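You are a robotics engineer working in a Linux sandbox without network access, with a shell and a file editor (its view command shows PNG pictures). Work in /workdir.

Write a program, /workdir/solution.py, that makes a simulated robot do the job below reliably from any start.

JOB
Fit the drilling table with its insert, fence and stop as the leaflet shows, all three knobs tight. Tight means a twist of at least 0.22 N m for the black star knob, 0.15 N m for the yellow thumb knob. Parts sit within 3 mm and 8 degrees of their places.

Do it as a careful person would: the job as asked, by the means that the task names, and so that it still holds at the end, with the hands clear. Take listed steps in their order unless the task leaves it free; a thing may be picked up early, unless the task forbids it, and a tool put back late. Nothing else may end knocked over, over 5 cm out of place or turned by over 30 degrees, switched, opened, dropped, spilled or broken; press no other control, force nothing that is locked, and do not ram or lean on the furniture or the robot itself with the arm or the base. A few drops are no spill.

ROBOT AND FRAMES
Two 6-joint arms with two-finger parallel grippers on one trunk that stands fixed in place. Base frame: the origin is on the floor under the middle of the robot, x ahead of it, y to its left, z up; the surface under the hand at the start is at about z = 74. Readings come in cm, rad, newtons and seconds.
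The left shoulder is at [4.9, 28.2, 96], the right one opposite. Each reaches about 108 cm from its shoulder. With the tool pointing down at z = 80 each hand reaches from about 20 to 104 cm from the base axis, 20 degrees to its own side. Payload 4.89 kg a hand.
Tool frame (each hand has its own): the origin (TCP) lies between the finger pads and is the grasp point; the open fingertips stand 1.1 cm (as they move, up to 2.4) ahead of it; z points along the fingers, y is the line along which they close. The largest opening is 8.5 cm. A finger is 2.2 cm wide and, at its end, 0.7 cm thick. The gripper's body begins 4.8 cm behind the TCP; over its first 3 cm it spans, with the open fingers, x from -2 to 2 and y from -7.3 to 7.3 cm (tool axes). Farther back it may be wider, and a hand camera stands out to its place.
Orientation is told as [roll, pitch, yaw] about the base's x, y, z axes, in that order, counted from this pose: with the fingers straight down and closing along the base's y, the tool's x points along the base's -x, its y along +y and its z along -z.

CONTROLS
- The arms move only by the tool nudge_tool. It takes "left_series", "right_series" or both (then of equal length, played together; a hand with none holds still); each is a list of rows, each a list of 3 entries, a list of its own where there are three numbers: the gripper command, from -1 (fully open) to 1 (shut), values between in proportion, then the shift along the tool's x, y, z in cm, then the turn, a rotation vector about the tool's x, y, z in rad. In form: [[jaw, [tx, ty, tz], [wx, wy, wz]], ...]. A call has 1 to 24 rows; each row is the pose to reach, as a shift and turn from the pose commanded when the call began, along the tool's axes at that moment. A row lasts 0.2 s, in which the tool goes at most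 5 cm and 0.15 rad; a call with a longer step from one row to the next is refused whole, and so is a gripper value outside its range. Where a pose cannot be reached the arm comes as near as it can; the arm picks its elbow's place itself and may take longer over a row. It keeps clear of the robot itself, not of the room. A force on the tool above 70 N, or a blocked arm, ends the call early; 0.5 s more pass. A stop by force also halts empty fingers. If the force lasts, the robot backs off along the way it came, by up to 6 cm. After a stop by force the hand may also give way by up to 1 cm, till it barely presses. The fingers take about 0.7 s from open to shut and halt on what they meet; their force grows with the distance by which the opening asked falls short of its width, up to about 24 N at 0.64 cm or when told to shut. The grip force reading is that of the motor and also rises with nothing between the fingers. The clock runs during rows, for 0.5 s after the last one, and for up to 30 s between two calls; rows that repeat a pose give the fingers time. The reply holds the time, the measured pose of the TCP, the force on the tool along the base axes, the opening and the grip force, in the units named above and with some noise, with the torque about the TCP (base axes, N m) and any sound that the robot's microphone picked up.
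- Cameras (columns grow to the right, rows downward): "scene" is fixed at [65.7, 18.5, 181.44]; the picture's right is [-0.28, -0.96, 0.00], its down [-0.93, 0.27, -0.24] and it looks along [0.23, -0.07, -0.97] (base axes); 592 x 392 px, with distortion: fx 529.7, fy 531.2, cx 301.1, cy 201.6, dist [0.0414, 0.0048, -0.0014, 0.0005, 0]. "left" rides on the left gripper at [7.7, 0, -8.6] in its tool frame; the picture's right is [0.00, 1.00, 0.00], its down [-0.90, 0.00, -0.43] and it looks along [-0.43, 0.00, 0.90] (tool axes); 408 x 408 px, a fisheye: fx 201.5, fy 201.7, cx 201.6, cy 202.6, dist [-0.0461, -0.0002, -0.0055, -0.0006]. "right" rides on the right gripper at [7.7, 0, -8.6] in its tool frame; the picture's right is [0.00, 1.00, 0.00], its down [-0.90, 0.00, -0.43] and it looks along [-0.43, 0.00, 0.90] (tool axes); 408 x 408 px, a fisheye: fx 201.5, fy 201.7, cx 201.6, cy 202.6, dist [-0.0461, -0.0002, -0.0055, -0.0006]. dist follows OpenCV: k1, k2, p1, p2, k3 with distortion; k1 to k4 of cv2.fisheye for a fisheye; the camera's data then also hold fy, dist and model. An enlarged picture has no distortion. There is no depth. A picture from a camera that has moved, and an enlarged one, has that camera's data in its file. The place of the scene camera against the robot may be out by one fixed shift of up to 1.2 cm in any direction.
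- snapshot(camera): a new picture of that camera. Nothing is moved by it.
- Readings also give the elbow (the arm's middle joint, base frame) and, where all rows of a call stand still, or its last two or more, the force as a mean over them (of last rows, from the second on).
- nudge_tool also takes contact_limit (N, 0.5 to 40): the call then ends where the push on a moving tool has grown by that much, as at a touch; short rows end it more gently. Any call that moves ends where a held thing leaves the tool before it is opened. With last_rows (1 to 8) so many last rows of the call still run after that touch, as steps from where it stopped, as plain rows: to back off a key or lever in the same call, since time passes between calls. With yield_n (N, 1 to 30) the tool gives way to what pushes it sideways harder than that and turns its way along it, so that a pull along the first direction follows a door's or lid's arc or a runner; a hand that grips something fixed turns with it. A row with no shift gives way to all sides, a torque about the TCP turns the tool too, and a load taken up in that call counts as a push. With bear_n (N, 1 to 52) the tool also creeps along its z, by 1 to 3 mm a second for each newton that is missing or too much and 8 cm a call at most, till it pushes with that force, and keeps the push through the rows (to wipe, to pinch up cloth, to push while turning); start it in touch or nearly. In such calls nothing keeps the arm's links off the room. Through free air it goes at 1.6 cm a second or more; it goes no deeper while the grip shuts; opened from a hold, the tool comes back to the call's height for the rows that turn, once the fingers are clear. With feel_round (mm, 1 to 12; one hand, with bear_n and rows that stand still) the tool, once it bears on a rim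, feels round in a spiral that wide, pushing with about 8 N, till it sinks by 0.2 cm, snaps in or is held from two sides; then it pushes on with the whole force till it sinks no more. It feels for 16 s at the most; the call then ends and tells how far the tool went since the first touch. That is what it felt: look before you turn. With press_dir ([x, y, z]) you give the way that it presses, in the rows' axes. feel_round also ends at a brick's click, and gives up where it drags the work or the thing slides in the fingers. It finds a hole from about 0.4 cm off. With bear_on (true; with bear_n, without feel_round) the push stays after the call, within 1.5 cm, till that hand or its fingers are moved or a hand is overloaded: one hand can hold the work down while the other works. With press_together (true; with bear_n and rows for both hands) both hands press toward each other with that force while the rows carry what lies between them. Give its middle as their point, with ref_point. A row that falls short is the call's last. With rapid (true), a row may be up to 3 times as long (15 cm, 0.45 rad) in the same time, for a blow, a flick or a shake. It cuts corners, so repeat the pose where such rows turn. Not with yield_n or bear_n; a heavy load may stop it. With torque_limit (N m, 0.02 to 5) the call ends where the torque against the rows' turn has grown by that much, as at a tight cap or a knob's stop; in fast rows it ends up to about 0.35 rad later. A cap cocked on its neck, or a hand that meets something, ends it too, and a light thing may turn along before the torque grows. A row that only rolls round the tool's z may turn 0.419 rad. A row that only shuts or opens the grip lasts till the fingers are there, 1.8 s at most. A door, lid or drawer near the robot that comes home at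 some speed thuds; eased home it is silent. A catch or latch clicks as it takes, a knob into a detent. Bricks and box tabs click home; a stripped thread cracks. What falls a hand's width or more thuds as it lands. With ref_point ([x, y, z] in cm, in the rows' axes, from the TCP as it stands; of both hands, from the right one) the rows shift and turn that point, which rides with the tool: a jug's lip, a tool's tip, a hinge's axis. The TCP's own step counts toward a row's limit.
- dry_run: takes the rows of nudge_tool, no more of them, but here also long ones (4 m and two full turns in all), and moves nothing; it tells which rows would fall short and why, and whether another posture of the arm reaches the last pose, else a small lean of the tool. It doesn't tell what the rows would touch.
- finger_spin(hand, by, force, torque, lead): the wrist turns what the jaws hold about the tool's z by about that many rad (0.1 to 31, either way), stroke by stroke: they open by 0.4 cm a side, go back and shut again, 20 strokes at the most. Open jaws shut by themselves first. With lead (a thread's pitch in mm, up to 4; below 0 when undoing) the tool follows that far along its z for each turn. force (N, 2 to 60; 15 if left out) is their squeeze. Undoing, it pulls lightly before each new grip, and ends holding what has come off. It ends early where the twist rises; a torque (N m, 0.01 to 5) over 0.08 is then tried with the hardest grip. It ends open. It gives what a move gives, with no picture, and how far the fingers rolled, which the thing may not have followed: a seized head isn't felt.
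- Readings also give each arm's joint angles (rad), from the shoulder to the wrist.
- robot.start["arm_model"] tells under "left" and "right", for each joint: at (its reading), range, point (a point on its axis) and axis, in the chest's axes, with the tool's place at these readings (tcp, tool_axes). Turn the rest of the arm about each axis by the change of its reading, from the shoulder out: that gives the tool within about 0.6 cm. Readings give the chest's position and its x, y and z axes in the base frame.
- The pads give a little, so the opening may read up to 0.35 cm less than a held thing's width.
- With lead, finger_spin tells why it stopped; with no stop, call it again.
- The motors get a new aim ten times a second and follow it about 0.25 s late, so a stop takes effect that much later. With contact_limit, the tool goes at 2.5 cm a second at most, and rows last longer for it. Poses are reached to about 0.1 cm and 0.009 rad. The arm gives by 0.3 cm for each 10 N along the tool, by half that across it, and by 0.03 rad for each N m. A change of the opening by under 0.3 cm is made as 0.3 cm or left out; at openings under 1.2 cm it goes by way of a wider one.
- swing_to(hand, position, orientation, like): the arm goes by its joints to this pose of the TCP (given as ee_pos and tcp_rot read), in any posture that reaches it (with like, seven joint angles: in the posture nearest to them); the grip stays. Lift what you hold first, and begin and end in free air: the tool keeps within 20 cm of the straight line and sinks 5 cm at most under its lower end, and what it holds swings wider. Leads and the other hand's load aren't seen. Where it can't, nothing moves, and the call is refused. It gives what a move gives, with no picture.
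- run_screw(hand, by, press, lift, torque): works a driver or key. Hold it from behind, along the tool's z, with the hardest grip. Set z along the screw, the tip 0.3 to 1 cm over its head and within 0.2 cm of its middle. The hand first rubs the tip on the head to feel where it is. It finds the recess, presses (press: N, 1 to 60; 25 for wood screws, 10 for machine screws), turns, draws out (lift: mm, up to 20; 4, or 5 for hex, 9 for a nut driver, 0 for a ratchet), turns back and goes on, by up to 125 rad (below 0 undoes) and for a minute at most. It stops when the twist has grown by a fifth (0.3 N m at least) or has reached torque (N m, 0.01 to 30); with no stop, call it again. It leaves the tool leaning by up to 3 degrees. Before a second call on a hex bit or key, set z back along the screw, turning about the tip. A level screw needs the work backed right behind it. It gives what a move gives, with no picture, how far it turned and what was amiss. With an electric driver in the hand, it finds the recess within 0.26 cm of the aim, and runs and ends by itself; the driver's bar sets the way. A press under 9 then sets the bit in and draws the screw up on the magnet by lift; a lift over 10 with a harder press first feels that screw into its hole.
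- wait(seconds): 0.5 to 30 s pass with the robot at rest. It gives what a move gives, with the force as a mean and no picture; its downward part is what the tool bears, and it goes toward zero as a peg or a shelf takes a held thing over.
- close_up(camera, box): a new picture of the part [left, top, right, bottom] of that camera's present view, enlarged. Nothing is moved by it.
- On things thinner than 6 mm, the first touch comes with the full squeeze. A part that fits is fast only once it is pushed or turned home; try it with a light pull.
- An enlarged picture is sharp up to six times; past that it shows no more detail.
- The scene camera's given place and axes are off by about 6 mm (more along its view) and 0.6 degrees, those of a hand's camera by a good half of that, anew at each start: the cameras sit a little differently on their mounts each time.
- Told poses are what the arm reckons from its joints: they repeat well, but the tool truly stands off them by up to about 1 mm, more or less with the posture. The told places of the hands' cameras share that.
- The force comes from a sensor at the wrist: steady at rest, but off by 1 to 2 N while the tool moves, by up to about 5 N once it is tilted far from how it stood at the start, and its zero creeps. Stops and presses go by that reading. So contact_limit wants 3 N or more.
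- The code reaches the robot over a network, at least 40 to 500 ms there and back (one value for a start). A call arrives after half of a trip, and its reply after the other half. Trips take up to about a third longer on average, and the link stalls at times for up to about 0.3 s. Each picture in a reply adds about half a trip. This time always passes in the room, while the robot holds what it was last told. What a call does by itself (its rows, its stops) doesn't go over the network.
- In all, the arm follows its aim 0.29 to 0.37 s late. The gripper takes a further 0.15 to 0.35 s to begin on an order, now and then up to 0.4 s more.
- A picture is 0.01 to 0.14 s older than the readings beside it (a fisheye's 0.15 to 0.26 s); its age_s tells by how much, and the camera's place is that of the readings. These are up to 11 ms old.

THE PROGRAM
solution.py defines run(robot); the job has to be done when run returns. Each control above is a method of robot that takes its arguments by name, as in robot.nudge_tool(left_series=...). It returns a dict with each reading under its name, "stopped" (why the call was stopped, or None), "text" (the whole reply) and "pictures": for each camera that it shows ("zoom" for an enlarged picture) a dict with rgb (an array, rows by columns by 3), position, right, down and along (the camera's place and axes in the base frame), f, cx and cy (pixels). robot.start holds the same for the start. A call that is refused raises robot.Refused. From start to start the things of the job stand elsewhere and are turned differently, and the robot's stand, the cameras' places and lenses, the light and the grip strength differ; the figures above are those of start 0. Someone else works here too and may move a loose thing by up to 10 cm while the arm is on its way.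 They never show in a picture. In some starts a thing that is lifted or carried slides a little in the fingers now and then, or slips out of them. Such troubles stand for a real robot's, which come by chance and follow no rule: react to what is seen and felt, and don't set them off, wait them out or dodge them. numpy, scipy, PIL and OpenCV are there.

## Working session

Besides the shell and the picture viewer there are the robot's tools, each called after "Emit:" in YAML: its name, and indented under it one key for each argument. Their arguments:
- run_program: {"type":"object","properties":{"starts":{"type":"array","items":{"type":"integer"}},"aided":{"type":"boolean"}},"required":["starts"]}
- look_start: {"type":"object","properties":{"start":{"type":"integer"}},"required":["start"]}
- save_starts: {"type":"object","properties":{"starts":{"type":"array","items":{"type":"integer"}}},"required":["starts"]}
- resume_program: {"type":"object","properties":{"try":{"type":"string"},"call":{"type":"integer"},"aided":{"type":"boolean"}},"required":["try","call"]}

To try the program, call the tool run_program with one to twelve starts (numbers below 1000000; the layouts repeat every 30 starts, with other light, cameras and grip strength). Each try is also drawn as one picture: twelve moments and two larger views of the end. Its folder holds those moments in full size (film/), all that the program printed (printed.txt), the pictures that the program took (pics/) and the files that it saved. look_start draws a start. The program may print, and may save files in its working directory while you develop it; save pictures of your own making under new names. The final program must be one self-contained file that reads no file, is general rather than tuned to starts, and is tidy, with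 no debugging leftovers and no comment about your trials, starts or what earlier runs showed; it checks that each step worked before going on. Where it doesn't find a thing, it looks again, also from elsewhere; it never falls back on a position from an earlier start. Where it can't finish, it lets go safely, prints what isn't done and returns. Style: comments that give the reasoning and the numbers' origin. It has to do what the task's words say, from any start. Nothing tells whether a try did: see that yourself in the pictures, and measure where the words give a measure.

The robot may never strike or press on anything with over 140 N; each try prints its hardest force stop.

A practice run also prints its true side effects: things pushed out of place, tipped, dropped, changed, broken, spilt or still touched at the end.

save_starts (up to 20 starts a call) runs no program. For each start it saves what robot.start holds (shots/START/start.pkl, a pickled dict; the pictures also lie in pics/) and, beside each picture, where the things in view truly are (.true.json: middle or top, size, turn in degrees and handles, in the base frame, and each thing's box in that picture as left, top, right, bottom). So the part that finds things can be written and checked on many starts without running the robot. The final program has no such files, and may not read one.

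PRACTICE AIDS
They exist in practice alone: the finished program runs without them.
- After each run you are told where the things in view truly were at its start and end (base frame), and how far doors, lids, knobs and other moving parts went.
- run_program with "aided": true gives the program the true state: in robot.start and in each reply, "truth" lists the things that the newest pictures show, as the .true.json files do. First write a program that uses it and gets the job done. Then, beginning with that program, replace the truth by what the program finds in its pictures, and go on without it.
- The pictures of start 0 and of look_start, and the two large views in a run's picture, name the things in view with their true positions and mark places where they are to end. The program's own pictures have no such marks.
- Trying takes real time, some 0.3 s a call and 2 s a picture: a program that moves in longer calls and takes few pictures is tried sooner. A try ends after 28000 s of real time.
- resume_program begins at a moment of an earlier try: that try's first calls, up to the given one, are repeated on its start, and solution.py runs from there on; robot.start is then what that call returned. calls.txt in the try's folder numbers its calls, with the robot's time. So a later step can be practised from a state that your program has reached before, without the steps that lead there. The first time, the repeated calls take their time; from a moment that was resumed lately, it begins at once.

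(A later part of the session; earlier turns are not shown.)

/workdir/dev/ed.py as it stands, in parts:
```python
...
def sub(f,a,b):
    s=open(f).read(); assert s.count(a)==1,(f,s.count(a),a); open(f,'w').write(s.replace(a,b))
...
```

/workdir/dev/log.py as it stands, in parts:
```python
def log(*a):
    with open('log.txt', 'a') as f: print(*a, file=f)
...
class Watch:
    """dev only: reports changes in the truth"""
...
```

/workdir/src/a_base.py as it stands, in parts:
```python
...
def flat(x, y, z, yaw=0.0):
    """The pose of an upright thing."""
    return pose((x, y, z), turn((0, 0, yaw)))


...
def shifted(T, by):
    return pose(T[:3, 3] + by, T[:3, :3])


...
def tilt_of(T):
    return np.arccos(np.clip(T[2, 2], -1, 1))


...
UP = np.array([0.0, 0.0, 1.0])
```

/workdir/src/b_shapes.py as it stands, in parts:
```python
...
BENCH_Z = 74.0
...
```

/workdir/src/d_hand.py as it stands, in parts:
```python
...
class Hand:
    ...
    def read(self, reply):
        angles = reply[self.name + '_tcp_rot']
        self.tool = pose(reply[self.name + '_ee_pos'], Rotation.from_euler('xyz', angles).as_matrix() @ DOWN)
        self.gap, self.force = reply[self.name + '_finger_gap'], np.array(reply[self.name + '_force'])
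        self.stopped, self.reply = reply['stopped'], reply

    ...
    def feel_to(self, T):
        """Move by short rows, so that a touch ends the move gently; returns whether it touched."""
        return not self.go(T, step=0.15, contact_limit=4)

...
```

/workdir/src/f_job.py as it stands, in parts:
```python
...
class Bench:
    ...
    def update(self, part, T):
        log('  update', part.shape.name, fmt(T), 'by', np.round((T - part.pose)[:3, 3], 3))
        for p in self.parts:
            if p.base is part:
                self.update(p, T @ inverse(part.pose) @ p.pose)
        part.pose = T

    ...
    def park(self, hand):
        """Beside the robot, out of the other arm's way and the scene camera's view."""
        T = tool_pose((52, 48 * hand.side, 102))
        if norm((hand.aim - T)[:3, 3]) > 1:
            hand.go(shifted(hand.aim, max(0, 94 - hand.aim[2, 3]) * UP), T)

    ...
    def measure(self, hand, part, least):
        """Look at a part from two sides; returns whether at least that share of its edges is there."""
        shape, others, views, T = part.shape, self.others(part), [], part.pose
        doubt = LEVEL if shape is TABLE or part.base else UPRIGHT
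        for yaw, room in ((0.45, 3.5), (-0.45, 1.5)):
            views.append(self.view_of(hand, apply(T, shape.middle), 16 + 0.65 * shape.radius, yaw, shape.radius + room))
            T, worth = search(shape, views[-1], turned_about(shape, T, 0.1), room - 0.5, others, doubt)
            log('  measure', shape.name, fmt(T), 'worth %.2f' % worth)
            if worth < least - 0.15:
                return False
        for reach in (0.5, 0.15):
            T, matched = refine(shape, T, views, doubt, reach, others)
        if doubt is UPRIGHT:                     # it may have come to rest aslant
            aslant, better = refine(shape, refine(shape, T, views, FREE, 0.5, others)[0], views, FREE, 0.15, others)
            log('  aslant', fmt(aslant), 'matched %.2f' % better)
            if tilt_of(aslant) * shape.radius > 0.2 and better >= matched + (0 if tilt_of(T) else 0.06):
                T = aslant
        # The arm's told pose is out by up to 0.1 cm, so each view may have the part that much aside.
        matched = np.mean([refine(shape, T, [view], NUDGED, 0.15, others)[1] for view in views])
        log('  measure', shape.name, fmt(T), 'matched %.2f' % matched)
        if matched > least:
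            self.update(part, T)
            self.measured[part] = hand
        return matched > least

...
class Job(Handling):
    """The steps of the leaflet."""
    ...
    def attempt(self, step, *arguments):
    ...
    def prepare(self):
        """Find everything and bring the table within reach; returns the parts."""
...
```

```bash
cd /workdir && sed -n 360,700p src/f_job.py; cat dev/log.py dev/build.sh dev/ed.py dev/story.sh dev/plan.sh
```

```text
    def pick(self, hand, part, grip, lean):
        """Grip a located part and lift it a little."""
        shape, G = part.shape, grip.tool(part.pose, lean)
        log('pick', shape.name, 'yaw %.2f lean %.2f tilt %.2f' % (tool_yaw(G), lean, tilt_of(G) - np.pi))
        self.measured.clear()
        up, tip = way_up(G), apply(G, (0, 0, fingertip_reach(grip.opening)))
        near = norm(part.extremes - tip, axis=1) < 7
        above = ((part.extremes[near] - tip) @ up).max() + 0.8 + 1.1 * abs(G[:3, 0] @ up)    # 1.1: a pad's corner
        hand.grip(grip.opening)
        self.travel(hand, shifted(G, above * up))
        T, matched = refine(shape, part.pose, [hand.look(part.middle, shape.radius + 0.7)], LEVEL, 0.3, self.others(part))
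        log('  pregrasp matched %.2f' % matched)
        if matched < 0.5:
            raise Retry('the %s has moved' % shape.name)
        self.update(part, T)
        G = grip.tool(T, lean)
        hand.settle_at(shifted(G, above * up), 0.06)
        part.failed_grips.append(grip)
        if hand.feel_to(G) and shape is WASHER:  # lying flat, it is only caught by tips that brush the ground
            hand.press_down(3)
        short = (hand.tool - G)[:3, 3] @ up
        log('  down to', '%.2f' % short)
        if short > grip.spare + 0.15:
            raise Retry('the fingers met something above the %s' % shape.name)
        hand.grip(SHUT)
        if abs(hand.gap - grip.width) > 0.45:
            raise Retry('the fingers closed to %.1f cm on the %s' % (hand.gap, shape.name))
        part.failed_grips.clear()
        hand.load, hand.held, hand.width = part, inverse(hand.tool) @ T, hand.gap
        hand.rise(1.5, still=3)
        self.check_hold(hand)

    def check_hold(self, hand):
        """Look how the load sits in the fingers now: it can slide and swing between the pads."""
        part, axes = hand.load, hand.tool[:3, :3]
        shape, before = part.shape, hand.held
        view, others = hand.look(part.middle, shape.radius + 1.2), self.others(part)
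        # One picture tells depth poorly, so the part is taken not to have slid unless it shows.
        T, matched = refine(shape, part.pose, [view], (0.3, 0.1, 0.003, 0.003, 0.003, 0.03), 0.25, others, axes)
        pivot, loose = pose((0, 0, fingertip_reach(hand.gap) - 1)), (0.5, 0.2, 0.5, 0.1, 0.2, 0.1)

        def slipped(slide, swing=0.0):
            return hand.tool @ pivot @ pose((0, 0, slide), turn((0, swing, 0))) @ inverse(pivot) @ before

        swung = [slipped(*way) for way in product((0, 0.4, 0.8, 1.2), np.linspace(-0.4, 0.4, 17 if shape.large else 7))]
        guesses = [T, slipped(0.4), slipped(0.8), slipped(1.2), search(shape, view, swung, 1.2, others, loose, axes)[0]]
        # Seen face on, a swing can look like a slide; the slide is the likelier.
        slid, better = max((refine(shape, P, [view], loose, 0.15, others, axes) for P in guesses),
                           key=lambda fit: fit[1] - 0.4 * tilt_of(inverse(T) @ fit[0]))
        change = inverse(T) @ slid
        log('  hold fits %.2f %.2f' % (matched, better), np.round(axes.T @ (slid - T)[:3, 3], 2), np.round(rotvec(slid[:3, :3] @ T[:3, :3].T) @ axes, 3))
        noticeable = norm(change[:3, 3]) > 0.2 or tilt_of(change) > max(0.03, 0.15 / shape.radius)
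        if better > matched + (-0.02 if noticeable else 0.1):
            T, matched = slid, better
        hand.held, part.pose = inverse(hand.tool) @ T, T
        log('  hold', shape.name, np.round((hand.held - before)[:3, 3], 2), np.round(rotvec(hand.held[:3, :3] @ before[:3, :3].T), 3), 'matched %.2f' % matched)
        if matched < 0.45:
            hand.held = before
            hand.play([hand.aim] * 2)            # tells whether it is still there at all
            raise Retry('the %s is not seen well in the fingers' % shape.name)

    def set_down(self, hand, rest=np.eye(3)):
        """Put the load on a free bit of the bench, turned by rest from upright, and let go."""
        part, places, upright = hand.load, [], rest[2, 2] > 0.99
        height = BENCH_Z - (part.shape.extremes @ rest[2]).min()
        # Near the robot and well beside the table, a hand can lean any way to take the part again.
        for x, aside, yaw in product((60, 68), (38, 32, 44, 26), np.arange(-3, 3.1, 0.5)):
            P = flat(x, TABLE_Y + hand.side * aside, height, yaw) @ pose(rotation=rest)
            T = P @ inverse(hand.held)
            if abs(tool_yaw(T)) < 1.7 and self.skyline(P[:3, 3], P[:3, 3], part.shape.radius + 6, part) <= BOARD_Z:
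                facing = abs(yaw_of(P)) * (part.shape in (INSERT, FENCE, STOP)) if upright else P[0, 2]
                places.append((0.2 * (x + abs(aside - 37)) + abs(tool_yaw(T)) / 2 + facing, T))
        # If need be the fingertips touch down first, and the part falls the last centimetre.
        for room, (_, T) in product((0.9, 0.2), sorted(places, key=lambda place: place[0])):
            if self.clearance(shifted(T, 1.5 * UP), hand.gap + 1.5, part) > room and hand.reaches(T):
                break
        else:
            raise Retry('there is no room to put the %s down' % part.shape.name)
        resting = T @ hand.held
        self.travel(hand, shifted(T, 1.5 * UP))
        self.check_hold(hand)
        hand.go(shifted(resting @ inverse(hand.held), 0.8 * UP))
        hand.feel_to(shifted(resting @ inverse(hand.held), -0.8 * UP))
        log('  set down', fmt(part.pose), 'left %.2f' % (part.pose[2, 3] - height))
        hand.release(1.5)
        part.pose = resting
        hand.go(hand.aim @ pose((0, 0, -3)), step=1.0)
        hand.rise(5)

    def let_go(self):
        """After a mishap: put down what is held, and get the hands up and away from things."""
        self.measured.clear()
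        for hand in self.hands:
            try:
                if hand.load:
                    self.set_down(hand)
            except Retry as reason:
                print('And then', reason)
            if hand.load:
                hand.load.lost = True
                hand.feel_to(shifted(hand.aim, (BENCH_Z - hand.aim[2, 3]) * UP))
            if hand.load or hand.aim[2, 3] < 90:
                hand.release(0.8)
                hand.rise(max(90 - hand.aim[2, 3], 3))


class Job(Handling):
    """The steps of the leaflet."""

    def draw_near(self, table):
        """Two fingers spread in the pocket pull on its front wall, either side of the notch. The
        table leaves along its own axis, so that it brushes neither board beside it."""
        hand = self.locate(table, self.left)
        if table.pose[0, 3] > WORK_X + 3:
            self.measured.clear()
            hand.grip(2.0)
            G = table.pose @ tool_pose((POCKET_X - 1.2, 0, fingertip_reach(2.0) - 1.1))
            self.travel(hand, shifted(G, 1.6 * UP))
            hand.feel_to(G)
            if hand.tool[2, 3] > G[2, 3] + 0.7:
                raise Retry('the fingers missed the pocket')
            pull = (WORK_X - table.pose[0, 3]) * table.pose[:3, 0]
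            hand.go(shifted(hand.aim, pull - 0.4 * table.pose[:3, 0]), shifted(hand.aim, pull), step=1.0)
            hand.rise(4)
            self.update(table, shifted(table.pose, pull))
            self.locate(table, hand)
        if table.pose[0, 3] > WORK_X + 3:
            raise Retry('the table did not come along')

    def push_back(self, table):
        """The open fingers push on the table's front edge, which keeps it from turning."""
        hand = self.locate(table, self.left)
        if (inverse(table.pose) @ self.table_home)[0, 3] > 0.25:
            self.measured.clear()
            hand.grip(OPEN)
            fingers = tool_pose((-TABLE_HALF_DEPTH - 1.1, 0, fingertip_reach(OPEN) - 1.6))
            self.travel(hand, table.pose @ pose((-1, 0, 0)) @ fingers)
            hand.go(table.pose @ fingers, self.table_home @ pose((0.12, 0, 0)) @ fingers, step=0.5, contact_limit=40)
            self.update(table, flat(*(hand.tool @ inverse(fingers))[:2, 3], TABLE_Z, tool_yaw(hand.tool)))
            hand.go(shifted(hand.aim, (-1, 0, 0)), shifted(hand.aim, (-1, 0, 12)))
            self.locate(table, hand)
        log('HOME', fmt(inverse(self.table_home) @ table.pose))
        if (inverse(table.pose) @ self.table_home)[0, 3] > 1:
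            raise Retry('the table is not back in its place')

    def lower(self, hand, fit, left):
        """Go down by the height that is left; returns whether the load got there. If it catches, press
        lightly; then feel round for the hole or, if it is in already, press harder."""
        for effort in range(3):
            if effort == 2 and left() > fit.entry - 0.5:
                hand.press_down(8, feel_round=3)
            elif effort:
                hand.press_down(8 * effort)
            if not effort or fit.slack / 2 < left() < fit.entry - 0.5:
                hand.feel_to(shifted(hand.aim, (hand.tool[2, 3] - hand.aim[2, 3] - left() - 0.2) * UP))
            if left() > fit.slack:
                self.check_hold(hand)            # it may only have slid down in the fingers
            log('  lowered', hand.load.shape.name, effort, 'left %.2f' % left())
            if left() < fit.slack:
                return True
        return False

    def seat(self, hand, base, offset):
        """Bring the load to offset on base, straight down from just above where the two meet."""
        part = hand.load
        shape, fit, came = part.shape, FITS[part.shape], yaw_of(part.pose)

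        def over(height, standoff=0.0):
            goal = base.pose @ pose(np.add(offset, (-standoff, 0, height)))
            if shape in (WASHER, STAR, THUMB):
                askew = wrap(fit.yaw - tool_yaw(goal @ inverse(hand.held)))
            else:
                askew = shape.period * round(wrap(came - yaw_of(goal)) / shape.period)
            return goal @ flat(0, 0, 0, askew) @ inverse(hand.held)

        self.travel(hand, over(fit.entry + 1.5, fit.standoff))
        for attempt in range(3):
            T, matched = refine(base.shape, base.pose, [hand.look(base.middle, 20)], LEVEL, 0.6, self.others(base))
            log('  base matched %.2f' % matched, np.round((T - base.pose)[:3, 3], 2), '%.3f' % (yaw_of(T) - yaw_of(base.pose)))
            if matched < 0.5:
                raise Retry('the %s has moved' % base.shape.name)
            if attempt or norm((T - base.pose)[:3, 3]) > 0.2:
                self.update(base, T)
            self.check_hold(hand)
            hand.settle_at(over(fit.entry + 0.4))
            if self.lower(hand, fit, lambda: hand.tool[2, 3] - over(0)[2, 3]):
                hand.release(0.4 if shape is INSERT else 0.8)
                part.pose = over(0) @ hand.held
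                hand.rise(fit.entry + 2.5)
                return
            hand.rise(over(fit.entry + 1.5)[2, 3] - hand.aim[2, 3], still=3)
        raise Retry('the %s does not go on' % shape.name)

    def insert_is_home(self, insert, table):
        """An insert in its pocket has no edges of its own to see, so it is pressed home and its height
        is felt, at two opposite corners. 5 N make the arm give by 0.15 cm, which its readings show."""
        hand = self.locate(table, self.left)
        self.measured.clear()
        hand.grip(SHUT)
        for x, y in ((1.2, 1.5), (-1.2, -1.5)):
            G = table.pose @ tool_pose((POCKET_X + x, y, fingertip_reach(0)))
            self.travel(hand, shifted(G, 2 * UP))
            if hand.feel_to(shifted(G, -0.7 * UP)):
                hand.press_down(6)
            proud = hand.tool[2, 3] - G[2, 3]
            log('  insert proud %.2f' % proud)
            hand.rise(2)
            if abs(proud) > 0.2:
                return False
        insert.pose = table.pose @ flat(POCKET_X, 0, -INSERT_HEIGHT)
        return True

    def in_place(self, part, base, offset, above=0.0):
        """By the job's own measure of 3 mm and 8 degrees; up to above higher will do."""
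        T = inverse(base.pose) @ part.pose
        off = T[:3, 3] - offset
        askew = abs(yaw_of(T)) if part.shape in (FENCE, STOP) else 0
        log('PLACE', part.shape.name, np.round(off, 2), 'tilt %.3f askew %.3f' % (tilt_of(T), askew))
        return norm(off[:2]) < 0.3 and -0.3 < off[2] < 0.3 + above and max(tilt_of(T), askew) < np.radians(8)

    def put(self, part, base, offset):
        """One round towards having the part at offset on base; returns whether it is there. A knob
        is there when it stands on its thread."""
        travel = THREADS[part.shape].travel if part.shape in THREADS else 0.0
        # An insert that was lost near its pocket may have fallen into it.
        if part.shape is INSERT and norm((part.middle - apply(base.pose, offset))[:2]) < (6 if part.lost else 2):
            if self.insert_is_home(part, base):
                return True
            part.lost = True
        if part.lost:
            self.seek(part)
        if norm((part.middle - apply(base.pose, offset))[:2]) > 4:
            self.worker = self.hand_for(part.middle)
        hand = self.locate(base, self.worker)
        self.locate(part, hand)
        if self.in_place(part, base, offset, travel):
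            return True
        way = self.fitting_grip(hand, part)
        if way:
            self.pick(hand, part, *way)
            self.seat(hand, base, np.add(offset, travel * UP))
        elif way := self.rescue_grip(hand, part):
            self.pick(hand, part, *way[:2])
            self.set_down(hand, way[2])
        else:
            self.drag(hand, part)
        return False

    def tighten(self, knob, base, offset):
        """Run a knob that stands on its thread down and tight; then check its twist and its height."""
        shape, thread, hand = knob.shape, THREADS[knob.shape], self.worker
        self.measured.clear()
        # The pads lie on the head's flats, and end at its underside, clear of the fence's wall.
        yaw = wrap(yaw_of(knob.pose), shape.period)
        width = FITTING_GRIPS[shape][0].width
        G = tool_pose((*apply(base.pose, offset)[:2], knob.pose[2, 3] + shape.neck + fingertip_reach(width)), yaw)
        hand.grip(width + 1.2)
        self.travel(hand, shifted(G, 2 * UP))
        hand.settle_at(shifted(G, 1.8 * UP), 0.04)
        if hand.feel_to(G):
            raise Retry('the fingers met something above the %s' % shape.name)
        for _ in range(5):                       # a call does about 2.7 turns of the 6 that it takes
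            hand.spin(thread.torque, thread.pitch)
            if hand.stopped:
                break
        twist = hand.try_twist(0.8 * thread.torque) if hand.stopped else 0.0
        hand.grip(width + 1.5)
        hand.rise(4)
        knob.pose = shifted(knob.pose, (apply(base.pose, offset)[2] - knob.pose[2, 3]) * UP)
        self.locate(base, hand)
        self.locate(knob, hand)
        if twist < 1.15 * thread.tight or not self.in_place(knob, base, offset):
            raise Retry('the %s is not down and tight (%.2f N m)' % (shape.name, twist))

    def fit(self, part, base, offset):
        for _ in range(8):
            if self.put(part, base, offset):
                break
        else:
            raise Failed('the %s could not be fitted' % part.shape.name)
        if part.shape in THREADS:
            self.tighten(part, base, offset)
        part.base, part.lost = base, False
        part.pose = flat(*part.pose[:2, 3], apply(base.pose, offset)[2], yaw_of(part.pose))

    def attempt(self, step, *arguments):
        for _ in range(6):
            try:
                return step(*arguments)
            except (Retry, self.robot.Refused) as reason:
                print('Trying again:', reason)
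                log('RETRY', reason)
                self.let_go()
        raise Failed('trying again did not help')

    def prepare(self):
        """Find everything and bring the table within reach; returns the parts."""
        table, *parts = self.survey(
            [(TABLE, TABLE_Z), (FENCE, BOARD_Z), (STOP, BOARD_Z), (INSERT, BOARD_Z), (THUMB, BOARD_Z)]
            + [(STAR, BOARD_Z)] * 2 + [(WASHER, BOARD_Z + RISER_HEIGHT)] * 2)
        roughly = table.middle
        self.attempt(self.calibrate, self.left, table)
        self.correct_scene(table.middle - roughly)
        self.table_home, self.worker = table.pose, self.left
        self.attempt(self.draw_near, table)
        self.attempt(self.calibrate, self.right, table)
        return table, *parts

    def run(self, to_do):
        """Work off the list of steps; what is left in it has not been done."""
        table, fence, stop, insert, thumb, star, other_star, washer, other_washer = self.prepare()
        stop_z = FENCE_HEIGHT - TAB_UNDERSIDE
        for part, base, offset in ((insert, table, (POCKET_X, 0, -INSERT_HEIGHT)),
                                   (fence, table, (STUD_X - HOLE_X, 0, 0)),
                                   (washer, table, (STUD_X, STUD_Y, FOOT_HEIGHT)),
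                                   (other_washer, table, (STUD_X, -STUD_Y, FOOT_HEIGHT)),
                                   (star, table, (STUD_X, STUD_Y, FOOT_HEIGHT + WASHER_HEIGHT)),
                                   (other_star, table, (STUD_X, -STUD_Y, FOOT_HEIGHT + WASHER_HEIGHT)),
                                   (stop, fence, (0, PIN_Y, stop_z)),
                                   (thumb, fence, (0, PIN_Y, stop_z + STOP_HEIGHT))):
            self.attempt(self.fit, part, base, offset)
            to_do.pop(0)
        self.attempt(self.push_back, table)
        to_do.pop(0)


def run(robot):
    robot = Watch(robot)
    job = Job(robot)
    robot.job = job
    to_do = ['insert', 'fence', 'left washer', 'right washer', 'left star knob', 'right star knob',
             'stop', 'thumb knob', 'table back in its place']
    try:
        job.run(to_do)
    except (Failed, Retry, robot.Refused) as reason:
        print('Stopped: %s. Not done: %s.' % (reason, ', '.join(to_do)))
        job.let_go()
    for hand in job.hands:
        job.park(hand)


def log(*a):
    with open('log.txt', 'a') as f: print(*a, file=f)
def fmt(T): return '%s yaw %.3f tilt %.3f'%(np.round(T[:3,3],2),yaw_of(T),tilt_of(T))
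STRESS = None


class Watch:
    """dev only: reports changes in the truth"""
    def __init__(s, robot):
        s.robot, s.start, s.known, s.n, s.Refused = robot, robot.start, [], 0, robot.Refused
        s.see(robot.start)
    def see(s, r):
        Watch.n = s.n
        if r.get("truth"): Watch.last = r["truth"]
        for t in [t for t in r.get('truth') or [] if 'centre' in t]:
            key=(t['name'],np.array(t['centre']),t.get('tilt',0))
            if not any(k[0]==key[0] and norm(k[1]-key[1])<0.25 and abs(k[2]-key[2])<2 for k in s.known):
                s.known.append(key)
                if s.n: log('   TRUTH #%d'%s.n,t['name'],t['centre'],t.get('yaw'),t.get('tilt',0))
    def __getattr__(s, name):
        def call(**k):
            r=STRESS(s,k) if STRESS and name=='nudge_tool' else None
            if r is None: r=getattr(s.robot,name)(**k); s.n+=1
            s.see(r)
            if r.get('stopped') and 'as much as was asked' not in r['stopped']: log('   STOP #%d'%s.n,name,r['stopped'])
            return r
        return call


_find_tumbled = find_tumbled
def find_tumbled(shape, views, middle, others):
    import pickle, os
    result = _find_tumbled(shape, views, middle, others)
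    if os.path.exists('log.txt') and hasattr(Watch, 'last'):
        pickle.dump(dict(shape=shape.name, middle=middle, others=[(s.name, T) for s, T in others], result=result, truth=Watch.last,
            views=[dict(v.__dict__, image=np.float16(v.image), masks={}, camera=dict(v.camera.__dict__)) for v in views]), open('tumble%04d.pkl' % Watch.n, 'wb'))
    return result
cd /workdir && cat src/[a-z]_*.py dev/log.py $1 > solution.py && python3 -m py_compile solution.py && wc -l solution.py
V,H,G,J,A,B='src/c_vision.py','src/d_hand.py','src/e_grips.py','src/f_job.py','src/a_base.py','src/b_shapes.py'
def sub(f,a,b):
    s=open(f).read(); assert s.count(a)==1,(f,s.count(a),a); open(f,'w').write(s.replace(a,b))
def cut(f,a,b,new):
    s=open(f).read(); i=s.index(a); j=s.index(b,i+1) if b else len(s); open(f,'w').write(s[:i]+new+s[j:])
# story.sh run : condensed account of the recoveries
grep -v '^    \(left\|right\)\|update\|twist\|find \|measure table\|aslant\|survey\|grey\|calib\|base matched\|hold \|  measure .*worth 0.[789]\|  measure .*worth 1\|  measure .*matched [01].[089]\|STOP.*left the tool\|pregrasp matched [01].[0789]\|down to -*0.0\|slipped out\|^PLACE\|  seek\|proud -*0.0' runs/$1/log.txt | awk '/TRUTH/{t[n++]=$0; next} {if($0 ~ /^DROP|make out/ && n) print t[n-1]; n=0; print}' | sed 's/\(make out [a-z ]*\)\[[^]]*\] yaw [^ ]*/\1/; s/ from \(\[[^]]*\]\) \[[^]]*\]/ from \1/' | cut -c1-130
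cd /workdir && sh dev/build.sh dev/stress.py && sed -i "s/^PLAN = None/PLAN = $1/; s/^SEED = .*/SEED = $2/" solution.py
```

```bash
cd /workdir && grep -n -A8 "doubt is UPRIGHT" old/src_034/f_job.py; cat dev/x5.py dev/stress.py; cat dev/t15.py; ls runs | tail -30
```

```text
217:        if doubt is UPRIGHT:                     # it may have come to rest aslant
218-            aslant, better = refine(shape, refine(shape, T, views, FREE, 0.5, others)[0], views, FREE, 0.15, others)
219-            log('  aslant', fmt(aslant), 'matched %.2f' % better)
220-            if better > matched + 0.06 or (tilt_of(T) > 0.05 and better >= matched):
221-                T, matched = aslant, better
222-        log('  measure', shape.name, fmt(T), 'matched %.2f' % matched)
223-        if matched > 0.68:
224-            self.update(part, T)
225-            self.measured[part] = hand

def run(robot):
    robot = Watch(robot)
    job = Job(robot); robot.job = job
    rng = np.random.default_rng(int(abs(robot.start['right_ee_pos'][0]) * 1000))
    table, fence, stop, insert, thumb, star, other_star, washer, other_washer = job.prepare()
    home = (POCKET_X, 0, -INSERT_HEIGHT)
    hand = job.left
    def spoil(first):
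        job.locate(table, hand)
        if first:
            job.locate(insert, hand); job.pick(hand, insert, *job.fitting_grip(hand, insert))
        else:
            grip = FITTING_GRIPS[INSERT][0]
            G = grip.tool(table.pose @ flat(*home), 0); G = G if tool_yaw(G) > 0 else FITTING_GRIPS[INSERT][1].tool(table.pose @ flat(*home), 0)
            hand.grip(5.5); job.travel(hand, shifted(G, 2 * UP)); hand.settle_at(shifted(G, 1.8 * UP)); hand.feel_to(shifted(G, 0.4 * UP)); hand.grip(SHUT)
            hand.load, hand.held, hand.width = insert, inverse(hand.tool) @ table.pose @ flat(*home), hand.gap
            hand.rise(3)
        a, r = rng.uniform(0, 6.28), rng.uniform(0.4, 2.2)
        goal = table.pose @ flat(POCKET_X + r * np.cos(a), r * np.sin(a), rng.uniform(0.7, 2.5), rng.normal(0, 0.15))
        T = min((goal @ flat(0, 0, 0, q) @ inverse(hand.held) for q in turns(4)), key=lambda T: abs(tool_yaw(T) - 1.57))
        job.travel(hand, shifted(T, 2 * UP)); hand.go(T)
        hand.release(1.5); hand.rise(5); log('DROP', '%.1f %.1f' % (r * np.cos(a), r * np.sin(a)))
        insert.lost, insert.base = True, None; job.measured.clear()
    for n in range(4):
        job.attempt(spoil, n == 0)
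        job.attempt(job.fit, insert, table, home)
        log('FITTED'); print('fitted', n, end='; ')


# dev only: let parts go in mid-carry, to practise the recovery
SEED = 2
PLANS = [{'stop': 5}, {'star knob': 3}, {'thumb knob': 5}, {'insert': 5, 'fence': 2}, {'washer': 3}]
_state = {}
def _setup(start):
    if 'rng' not in _state:
        _state['rng'] = np.random.default_rng([SEED, int(abs(start['right_ee_pos'][0])*1000)])
        _state['plan'] = PLAN if PLAN else PLANS[_state['rng'].integers(len(PLANS))]
        print(_state['plan'])
PLAN = None
def STRESS(s, k):
    _setup(s.start); rng = _state['rng']
    for hand in s.job.hands:
        rows, part = k.get(hand.name+'_series'), hand.load
        if rows and part and _state.get('seating') and norm(rows[-1][1]) > 1:
            left = _state.setdefault(id(part), [_state['plan'].get(part.shape.name, 0)])
            _state['calls'] -= 1
            if left[0] > 0 and _state['calls'] == -1:
                left[0] -= 1
                at = rng.integers(len(rows)); at = max(0, at-2); jaw = max(-1., 1-(hand.gap+1.5)/4.25)
                rows = rows + rows[-1:]*6
                r = s.robot.nudge_tool(**{hand.name+'_series': rows[:at]+[[jaw]+row[1:] for row in rows[at:at+5]][:24-at]})
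                s.see(r)
                r = s.robot.nudge_tool(**{hand.name+'_series': [[jaw,[0,0,0],[0,0,0]]]*3}); s.n += 2
                log('DROP', part.shape.name, 'at', r[hand.name+'_ee_pos'])
                hand.opening = hand.gap+1.5
                return dict(r, stopped='the held thing left the tool')
_seat = Job.seat
def _seating(self, *a):
    _state['seating'], _state['calls'] = True, _state['rng'].choice([0, 1], p=[.75, .25])
    try: return _seat(self, *a)
    finally: _state['seating'] = False
Job.seat = _seating
Job.tighten = lambda self, *a: None
Job.push_back = lambda self, *a: None
NEEDS = {'insert': [], 'fence': ['insert'], 'washer': ['insert', 'fence'], 'star knob': ['insert', 'fence', 'washer'], 'stop': ['insert', 'fence'], 'thumb knob': ['insert', 'fence', 'stop']}
def _lenient(self, step, *a):
    if step.__name__ == 'fit' and not any(a[0].shape.name in NEEDS[n]+[n] for n in _state['plan']): return
    for _ in range(12):
        try:
            return step(*a)
        except (Retry, self.robot.Refused) as reason:
            if 'slipped' not in str(reason): print('Trying again:', reason)
            log('RETRY', reason); self.let_go()
    raise Failed('trying again did not help')
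Job.attempt = _lenient
exec(open('/workdir/dev/load.py').read())
import json,os
log=lambda *a:None
def scene_views(d):
    c=Camera('scene'); out=[]
    for f in sorted(glob.glob(d+'/pics/0[0-2]*_zoom.json')):
        p=json.load(open(f))
        if p['position'][2]>170 and len(out)<10:
            p['rgb']=cv2.imread(f[:-4]+'png')[...,::-1]; out.append(View(p,c))
    if len(out)==10:
        grid = BARE_BENCH + [(x, y, 0) for x in range(-10, 11, 2) for y in range(-30, 31, 2)]
        c.grey=np.median(out[0].tint_at(grid),axis=0)
        return out
def truth_of(d):
    n=int(d.split('start')[1])%30
    f='shots/%d/pics/000_scene.true.json'%n
    if os.path.exists(f):
        t=json.load(open(f)); t=t if isinstance(t,list) else t.get('things',t)
        return [truth_pose(x) for x in t if x.get('name') in NAMES and 'centre' in x]
if __name__=='__main__' and sys.argv[1]=='tint':
  for d in sorted(glob.glob('runs/0[23]*')):
    vs=scene_views(d); tr=truth_of(d)
    if not vs or not tr: continue
    res=[]
    for shape,off in ((INSERT,(0,0,1.4)),(TABLE,(POCKET_X,0,-1.4)),(FENCE,(3,0,1.5)),(FENCE,(0,-4,4.2))):
        T=[T for s,T in tr if s is shape]
        if not T: res.append(None); continue
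        T=search(shape,vs[0],[T[0]],2.5)[0] if shape is not INSERT else T[0]
        if shape is INSERT:
            tb=[T for s,T in tr if s is TABLE][0]; T=shifted(T,(search(TABLE,vs[0],[tb],2.5)[0]-tb)[:3,3])
        pts=apply(T,np.add(off,[(x,y,0) for x in (-.5,0,.5) for y in (-1,0,1)]))
        v=[v for v in vs[1:] if v.shows(pts).all()][0]
        res.append(np.round(np.median(v.tint_at(pts),0)-v.camera.grey,2))
    print(d[5:],*res,flush=True)
if __name__=='__main__' and sys.argv[1]=='survey':
  for d in sorted(glob.glob('runs/0[23]*'))[int(sys.argv[2])::int(sys.argv[3])]:
    vs=scene_views(d); tr=truth_of(d)
    if not vs or not tr: continue
    others=[]; row=[]; off=None
    for shape,z in [(TABLE, TABLE_Z), (FENCE, BOARD_Z), (STOP, BOARD_Z), (INSERT, BOARD_Z), (THUMB, BOARD_Z)] + [(STAR, BOARD_Z)] * 2 + [(WASHER, BOARD_Z + RISER_HEIGHT)] * 2:
        seen=[]
        fmt=lambda T:T
        log=lambda *a: seen.append((a[2],float(a[3].split()[1])))
        T=find(shape,vs[:1] if shape.large else vs[1:],on_bench,others,flat(0,0,z))
        def err(T): return min([norm(apply(T,shape.middle)[:2]-apply(P,shape.middle)[:2]) for s,P in tr if s is shape]+[99])
        false=max([w for P,w in seen if err(P)>3.5]+[0]); true=max([w for P,w in seen if err(P)<=3.5]+[0])
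        row.append('%s %.2f/%.2f%s'%(shape.name[:3],true,false,' NONE' if T is None else ' WRONG' if err(T)>3.5 else ''))
        if T is not None: others.append((shape,T))
    print(d[5:],*row,flush=True)
033_start49
034_start60
034_start61
034_start62
034_start63
034_start64
034_start65
034_start66
034_start67
035_start68
035_start69
035_start70
035_start71
035_start72
035_start73
036_start70
036_start71
036_start74
036_start75
036_start76
036_start77
037_start75
037_start78
037_start79
038_start90
038_start91
038_start92
038_start93
038_start94
038_start95
```

```bash
cd /workdir && cat > /tmp/e.py <<'EOF'
exec(open('dev/ed.py').read())
sub(J,"""            if tilt_of(aslant) * shape.radius > 0.2 and better >= matched + (0 if tilt_of(T) else 0.06):
                T = aslant
""","""            plainly = tilt_of(aslant) * shape.radius > 0.2 and better > matched + 0.06
            if plainly or (tilt_of(T) > 0.02 and better >= matched):
                T = aslant
""")
s=open(J).read().replace('TABLE_Y','BENCH_Y'); open(J,'w').write(s)
sub(J,"""            except Retry as reason:
                print('And then', reason)
            if hand.load:
                hand.load.lost = True
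                hand.feel_to(shifted(hand.aim, (BENCH_Z - hand.aim[2, 3]) * UP))
            if hand.load or hand.aim[2, 3] < 90:
""","""            except (Retry, self.robot.Refused) as reason:
                print('While putting it down:', reason)
            if hand.load:                        # then on whatever is below
                hand.load.lost, hand.load = True, None
                hand.feel_to(shifted(hand.aim, (BENCH_Z - hand.aim[2, 3]) * UP))
            if hand.aim[2, 3] < 90:
""")
sub(J,"""    except (Failed, Retry, robot.Refused) as reason:
        print('Stopped""","""    except Exception as reason:                  # whatever it is, the hands must end empty and clear
        log(__import__('traceback').format_exc())
        print('Stopped""")
EOF
python3 /tmp/e.py
cat > dev/x6.py <<'EOF'

_find = find
BLIND = set()
def find(shape, views, *a):
    if views[0].tool is None and shape.name in BLIND: return None
    return _find(shape, views, *a)
def run(robot):
    robot = Watch(robot)
    job = Job(robot); robot.job = job
    rng = np.random.default_rng(int(abs(robot.start['right_ee_pos'][0]) * 1000))
    mode = MODES[int(rng.integers(len(MODES)))]
    print(mode)
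    BLIND.update(mode)
    if 'moved' in mode:
        _survey = job.survey
        def survey(w):
            found = _survey(w)
            a = rng.uniform(0, 6.28)
            found[0].pose = shifted(found[0].pose, (7*np.cos(a), 7*np.sin(a), 0)) @ flat(0,0,0,rng.normal(0,0.1))
            return found
        job.survey = survey
    parts = job.prepare()
    print('t', job.left.reply['t'], job.right.reply['t'])
    for p in parts[1:]:
        before = p.middle
        job.attempt(job.locate, p)
        print(p.shape.name, np.round(p.middle - before, 1), end='; ')
    job.attempt(job.push_back, parts[0])
    for hand in job.hands: job.park(hand)
MODES = [('washer', 'stop', 'moved'), ('fence', 'insert', 'thumb knob'), ('table', 'star knob'), ('washer', 'star knob', 'insert', 'moved')]
EOF
sh dev/build.sh dev/x6.py
```

```text
1654 solution.py
```

Emit:
run_program:
  starts: [96,97,98,99,100,101]
  aided: true

```text
start 96: the program ran to its end; ended at 278 s after 168 calls; force stops 0; side effects: none; picture: runs/039_start96/film.png
truly, at the start (base frame, cm): drilling table middle [88.9, 8.5, 76.7], turned -94.0 degrees; drilling insert middle [88.0, 32.0, 75.6], turned -89.0 degrees; drilling fence middle [95.7, 39.1, 78.1], turned -89.0 degrees; fence stop middle [87.9, 46.0, 77.5], turned -89.0 degrees; fence washer middle [89.5, -12.5, 75.8], turned -90.0 degrees; fence washer middle [96.5, -12.5, 75.8], turned -90.0 degrees; black star knob middle [96.5, -20.5, 76.9], turned -90.0 degrees; black star knob middle [90.5, -26.0, 76.9], turned -90.0 degrees; yellow thumb knob middle [96.5, -32.0, 76.3], turned -90.0 degrees; knob board middle [93.0, -22.5, 74.8], turned -90.0 degrees
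truly, at the end (base frame, cm): drilling table middle [89.0, 8.6, 76.7], turned -94.0 degrees; drilling insert middle [88.0, 32.0, 75.6], turned -89.0 degrees; drilling fence middle [95.7, 39.1, 78.1], turned -89.0 degrees; fence stop middle [87.9, 46.0, 77.5], turned -89.0 degrees; fence washer middle [89.5, -12.5, 75.8], turned -90.0 degrees; fence washer middle [96.5, -12.5, 75.8], turned -90.0 degrees; black star knob middle [96.5, -20.5, 76.9], turned -90.0 degrees; black star knob middle [90.2, -16.9, 76.9], turned -94.0 degrees; yellow thumb knob middle [96.5, -32.0, 76.3], turned -90.0 degrees
('table', 'star knob')
t 129.1 153.3
fence [ 2.4  0.6 -0.1]; stop [ 2.4  0.7 -0.1]; insert [ 2.2  0.6 -0. ]; thumb knob [ 1.3 -0.  -0. ]; star knob [0.2 0.1 0. ]; star knob [ 0.2  0.1 -0. ]; washer [1.5 0.2 0. ]; washer [1.5 0.3 0. ];

start 97: the program ran to its end; ended at 251 s after 173 calls; force stops 0; side effects: none; picture: runs/039_start97/film.png
truly, at the start (base frame, cm): drilling table middle [86.1, 7.8, 76.7], turned -91.0 degrees; drilling insert middle [88.6, 35.7, 75.6], turned -95.0 degrees; drilling fence middle [97.1, 42.0, 78.1], turned -95.0 degrees; fence stop middle [90.0, 49.6, 77.5], turned -95.0 degrees; fence washer middle [89.5, -12.5, 75.8], turned -90.0 degrees; fence washer middle [96.5, -12.5, 75.8], turned -90.0 degrees; black star knob middle [96.5, -20.5, 76.9], turned -90.0 degrees; black star knob middle [90.5, -26.0, 76.9], turned -90.0 degrees; yellow thumb knob middle [96.5, -32.0, 76.3], turned -90.0 degrees; knob board middle [93.0, -22.5, 74.8], turned -90.0 degrees
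truly, at the end (base frame, cm): drilling table middle [86.3, 7.7, 76.7], turned -91.0 degrees; drilling insert middle [88.6, 35.7, 75.6], turned -95.0 degrees; drilling fence middle [97.1, 42.0, 78.1], turned -95.0 degrees; fence stop middle [90.0, 49.6, 77.5], turned -95.0 degrees; fence washer middle [89.5, -12.5, 75.8], turned -90.0 degrees; fence washer middle [96.5, -12.5, 75.8], turned -90.0 degrees; black star knob middle [96.5, -20.5, 76.9], turned -90.0 degrees; black star knob middle [90.5, -26.0, 76.9], turned -90.0 degrees; yellow thumb knob middle [96.5, -32.0, 76.3], turned -90.0 degrees
('fence', 'insert', 'thumb knob')
t 108.7 131.8
fence [-0.3 -0.9 -0. ]; stop [-0.   0.5  0. ]; insert [-0.5 -0.7 -0. ]; thumb knob [-0.2 -0.6 -0.1]; star knob [ 0.  -0.1 -0. ]; star knob [-0.  -0.1  0. ]; washer [0. 0. 0.]; washer [-0.  -0.   0.1];

start 98: the program ran to its end; ended at 367 s after 191 calls; force stops 0; side effects: none; picture: runs/039_start98/film.png
truly, at the start (base frame, cm): drilling table middle [85.7, 8.9, 76.7], turned -89.0 degrees; drilling insert middle [87.7, 34.0, 75.6], turned -87.0 degrees; drilling fence middle [95.2, 41.4, 78.1], turned -87.0 degrees; fence stop middle [87.2, 48.0, 77.5], turned -87.0 degrees; fence washer middle [90.1, -12.0, 75.8], turned -97.0 degrees; fence washer middle [97.1, -12.8, 75.8], turned -97.0 degrees; black star knob middle [96.1, -20.8, 76.9], turned -97.0 degrees; black star knob middle [89.4, -25.5, 76.9], turned -97.0 degrees; yellow thumb knob middle [94.6, -32.2, 76.3], turned -97.0 degrees; knob board middle [92.3, -22.3, 74.8], turned -97.0 degrees
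truly, at the end (base frame, cm): drilling table middle [85.9, 8.9, 76.7], turned -90.0 degrees; drilling insert middle [87.7, 34.0, 75.6], turned -87.0 degrees; drilling fence middle [95.2, 41.4, 78.1], turned -87.0 degrees; fence stop middle [87.2, 48.0, 77.5], turned -87.0 degrees; fence washer middle [90.1, -12.0, 75.8], turned -97.0 degrees; fence washer middle [97.1, -12.8, 75.8], turned -97.0 degrees; black star knob middle [91.3, -16.9, 76.9], turned -100.0 degrees; black star knob middle [89.4, -25.5, 76.9], turned -97.0 degrees; yellow thumb knob middle [94.6, -32.2, 76.3], turned -97.0 degrees
('fence', 'insert', 'thumb knob')
t 136.2 165.8
fence [-1.   1.3 -0. ]; stop [-0.2  0.8 -0. ]; insert [-1.   1.3 -0. ]; thumb knob [-1.   1.4 -0. ]; star knob [ 0.5 -1.   0.1]; star knob [-4.1  3.   0. ]; washer [ 0.4 -0.5  0.1]; washer [ 0.6 -0.5  0. ];

start 99: the program crashed; ended at 1255 s after 545 calls; force stops 0; side effects: none; picture: runs/039_start99/film.png
truly, at the start (base frame, cm): drilling table middle [85.0, 7.5, 76.7], turned -90.0 degrees; drilling insert middle [86.7, 33.1, 75.6], turned -87.0 degrees; drilling fence middle [94.2, 40.5, 78.1], turned -87.0 degrees; fence stop middle [86.2, 47.1, 77.5], turned -87.0 degrees; fence washer middle [89.5, -12.5, 75.8], turned -90.0 degrees; fence washer middle [96.5, -12.5, 75.8], turned -90.0 degrees; black star knob middle [96.5, -20.5, 76.9], turned -90.0 degrees; black star knob middle [90.5, -26.0, 76.9], turned -90.0 degrees; yellow thumb knob middle [96.5, -32.0, 76.3], turned -90.0 degrees; knob board middle [93.0, -22.5, 74.8], turned -90.0 degrees
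truly, at the end (base frame, cm): drilling table middle [85.0, 7.5, 76.7], turned -90.0 degrees; drilling insert middle [86.7, 33.1, 75.6], turned -87.0 degrees; drilling fence middle [94.2, 40.5, 78.1], turned -87.0 degrees; fence stop middle [86.2, 47.1, 77.5], turned -87.0 degrees; fence washer middle [89.5, -12.5, 75.8], turned -90.0 degrees; fence washer middle [96.5, -12.5, 75.8], turned -90.0 degrees; black star knob middle [96.5, -20.5, 76.9], turned -90.0 degrees; black star knob middle [90.5, -26.0, 76.9], turned -90.0 degrees; yellow thumb knob middle [96.5, -32.0, 76.3], turned -90.0 degrees; drilling table leaflet middle [121.2, 9.7, 87.3], turned -92.0 degrees; fence board middle [89.8, 40.3, 74.4], turned -87.0 degrees; orange t-shirt middle [122.4, 51.1, 77.5], its own corners (two of the hem, then the upper outer ends) [[114.3, 51.5, 74.2], [121.9, 53.3, 74.1], [124.0, 41.2, 74.1], [116.3, 58.3, 74.3]], the middle of its top edge [131.5, 45.8, 74.2], 17% lying open
('washer', 'star knob', 'insert', 'moved')
Trying again: the table does not look the same from all sides
Trying again: row 1 steps farther than a row can; nothing moved
Trying again: row 1 steps farther than a row can; nothing moved
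Trying again: row 1 steps farther than a row can; nothing moved
Trying again: row 1 steps farther than a row can; nothing moved
Trying again: row 1 steps farther than a row can; nothing moved
Traceback (most recent call last):
  File "solution.py", line 1646, in run
    parts = job.prepare()
  File "solution.py", line 1547, in prepare
    self.attempt(self.calibrate, self.left, table)
    ~~~~~~~~~~~~^^^^^^^^^^^^^^^^^^^^^^^^^^^^^^^^^^
  File "solution.py", line 1539, in attempt
    raise Failed('trying again did not help')
<run_path>.Failed: trying again did not help

start 100: the program ran to its end; ended at 310 s after 166 calls; force stops 0; side effects: none; picture: runs/039_start100/film.png
truly, at the start (base frame, cm): drilling table middle [87.2, 8.5, 76.7], turned -94.0 degrees; drilling insert middle [87.6, 35.2, 75.6], turned -91.0 degrees; drilling fence middle [95.6, 42.0, 78.1], turned -91.0 degrees; fence stop middle [88.1, 49.2, 77.5], turned -91.0 degrees; fence washer middle [89.5, -12.5, 75.8], turned -90.0 degrees; fence washer middle [96.5, -12.5, 75.8], turned -90.0 degrees; black star knob middle [96.5, -20.5, 76.9], turned -90.0 degrees; black star knob middle [90.5, -26.0, 76.9], turned -90.0 degrees; yellow thumb knob middle [96.5, -32.0, 76.3], turned -90.0 degrees
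truly, at the end (base frame, cm): drilling table middle [87.3, 8.6, 76.7], turned -93.0 degrees; drilling insert middle [87.6, 35.2, 75.6], turned -91.0 degrees; drilling fence middle [95.6, 42.0, 78.1], turned -91.0 degrees; fence stop middle [88.1, 49.2, 77.5], turned -91.0 degrees; fence washer middle [89.5, -12.5, 75.8], turned -90.0 degrees; fence washer middle [96.5, -12.5, 75.8], turned -90.0 degrees; black star knob middle [96.5, -20.5, 76.9], turned -90.0 degrees; black star knob middle [90.5, -26.0, 76.9], turned -90.0 degrees; yellow thumb knob middle [96.5, -32.0, 76.3], turned -90.0 degrees
('table', 'star knob')
t 141.8 168.8
fence [-1.2 -0.  -0. ]; stop [-1.3  0.1  0. ]; insert [-1.3  0.   0.1]; thumb knob [-1.1 -0.6 -0. ]; star knob [-0.1 -0.1  0.1]; star knob [-0.2 -0.1  0.1]; washer [-1.1 -0.3  0.1]; washer [-1.2 -0.3  0.1];

start 101: the program ran to its end; ended at 1456 s after 603 calls; force stops 0; side effects: none; picture: runs/039_start101/film.png
truly, at the start (base frame, cm): drilling table middle [86.4, 8.1, 76.7], turned -91.0 degrees; drilling insert middle [87.7, 35.4, 75.6], turned -90.0 degrees; drilling fence middle [95.6, 42.4, 78.1], turned -90.0 degrees; fence stop middle [87.9, 49.4, 77.5], turned -90.0 degrees; fence washer middle [89.5, -12.5, 75.8], turned -90.0 degrees; fence washer middle [96.5, -12.5, 75.8], turned -90.0 degrees; black star knob middle [96.5, -20.5, 76.9], turned -90.0 degrees; black star knob middle [90.5, -26.0, 76.9], turned -90.0 degrees; yellow thumb knob middle [96.5, -32.0, 76.3], turned -90.0 degrees; knob board middle [93.0, -22.5, 74.8], turned -90.0 degrees
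truly, at the end (base frame, cm): drilling table middle [86.5, 8.1, 76.7], turned -91.0 degrees; drilling insert middle [87.7, 35.4, 75.6], turned -90.0 degrees; drilling fence middle [95.6, 42.4, 78.1], turned -90.0 degrees; fence stop middle [87.9, 49.4, 77.5], turned -90.0 degrees; fence washer middle [89.5, -12.5, 75.8], turned -90.0 degrees; fence washer middle [96.5, -12.5, 75.8], turned -90.0 degrees; black star knob middle [96.5, -20.5, 76.9], turned -90.0 degrees; black star knob middle [90.5, -26.0, 76.9], turned -90.0 degrees; yellow thumb knob middle [96.5, -32.0, 76.3], turned -90.0 degrees
('washer', 'star knob', 'insert', 'moved')
Trying again: the table does not look the same from all sides
t 1312.2 1336.0
fence [ 0.9  1.  -0. ]; stop [0.7 1.5 0. ]; insert [-0.4  0.  -0. ]; thumb knob [ 0.7 -0.3 -0.1]; star knob [ 0.1  0.2 -0. ]; star knob [-0.1  0.2  0.1]; washer [-0.5 -0.   0. ]; washer [-0.5 -0.   0. ];
```

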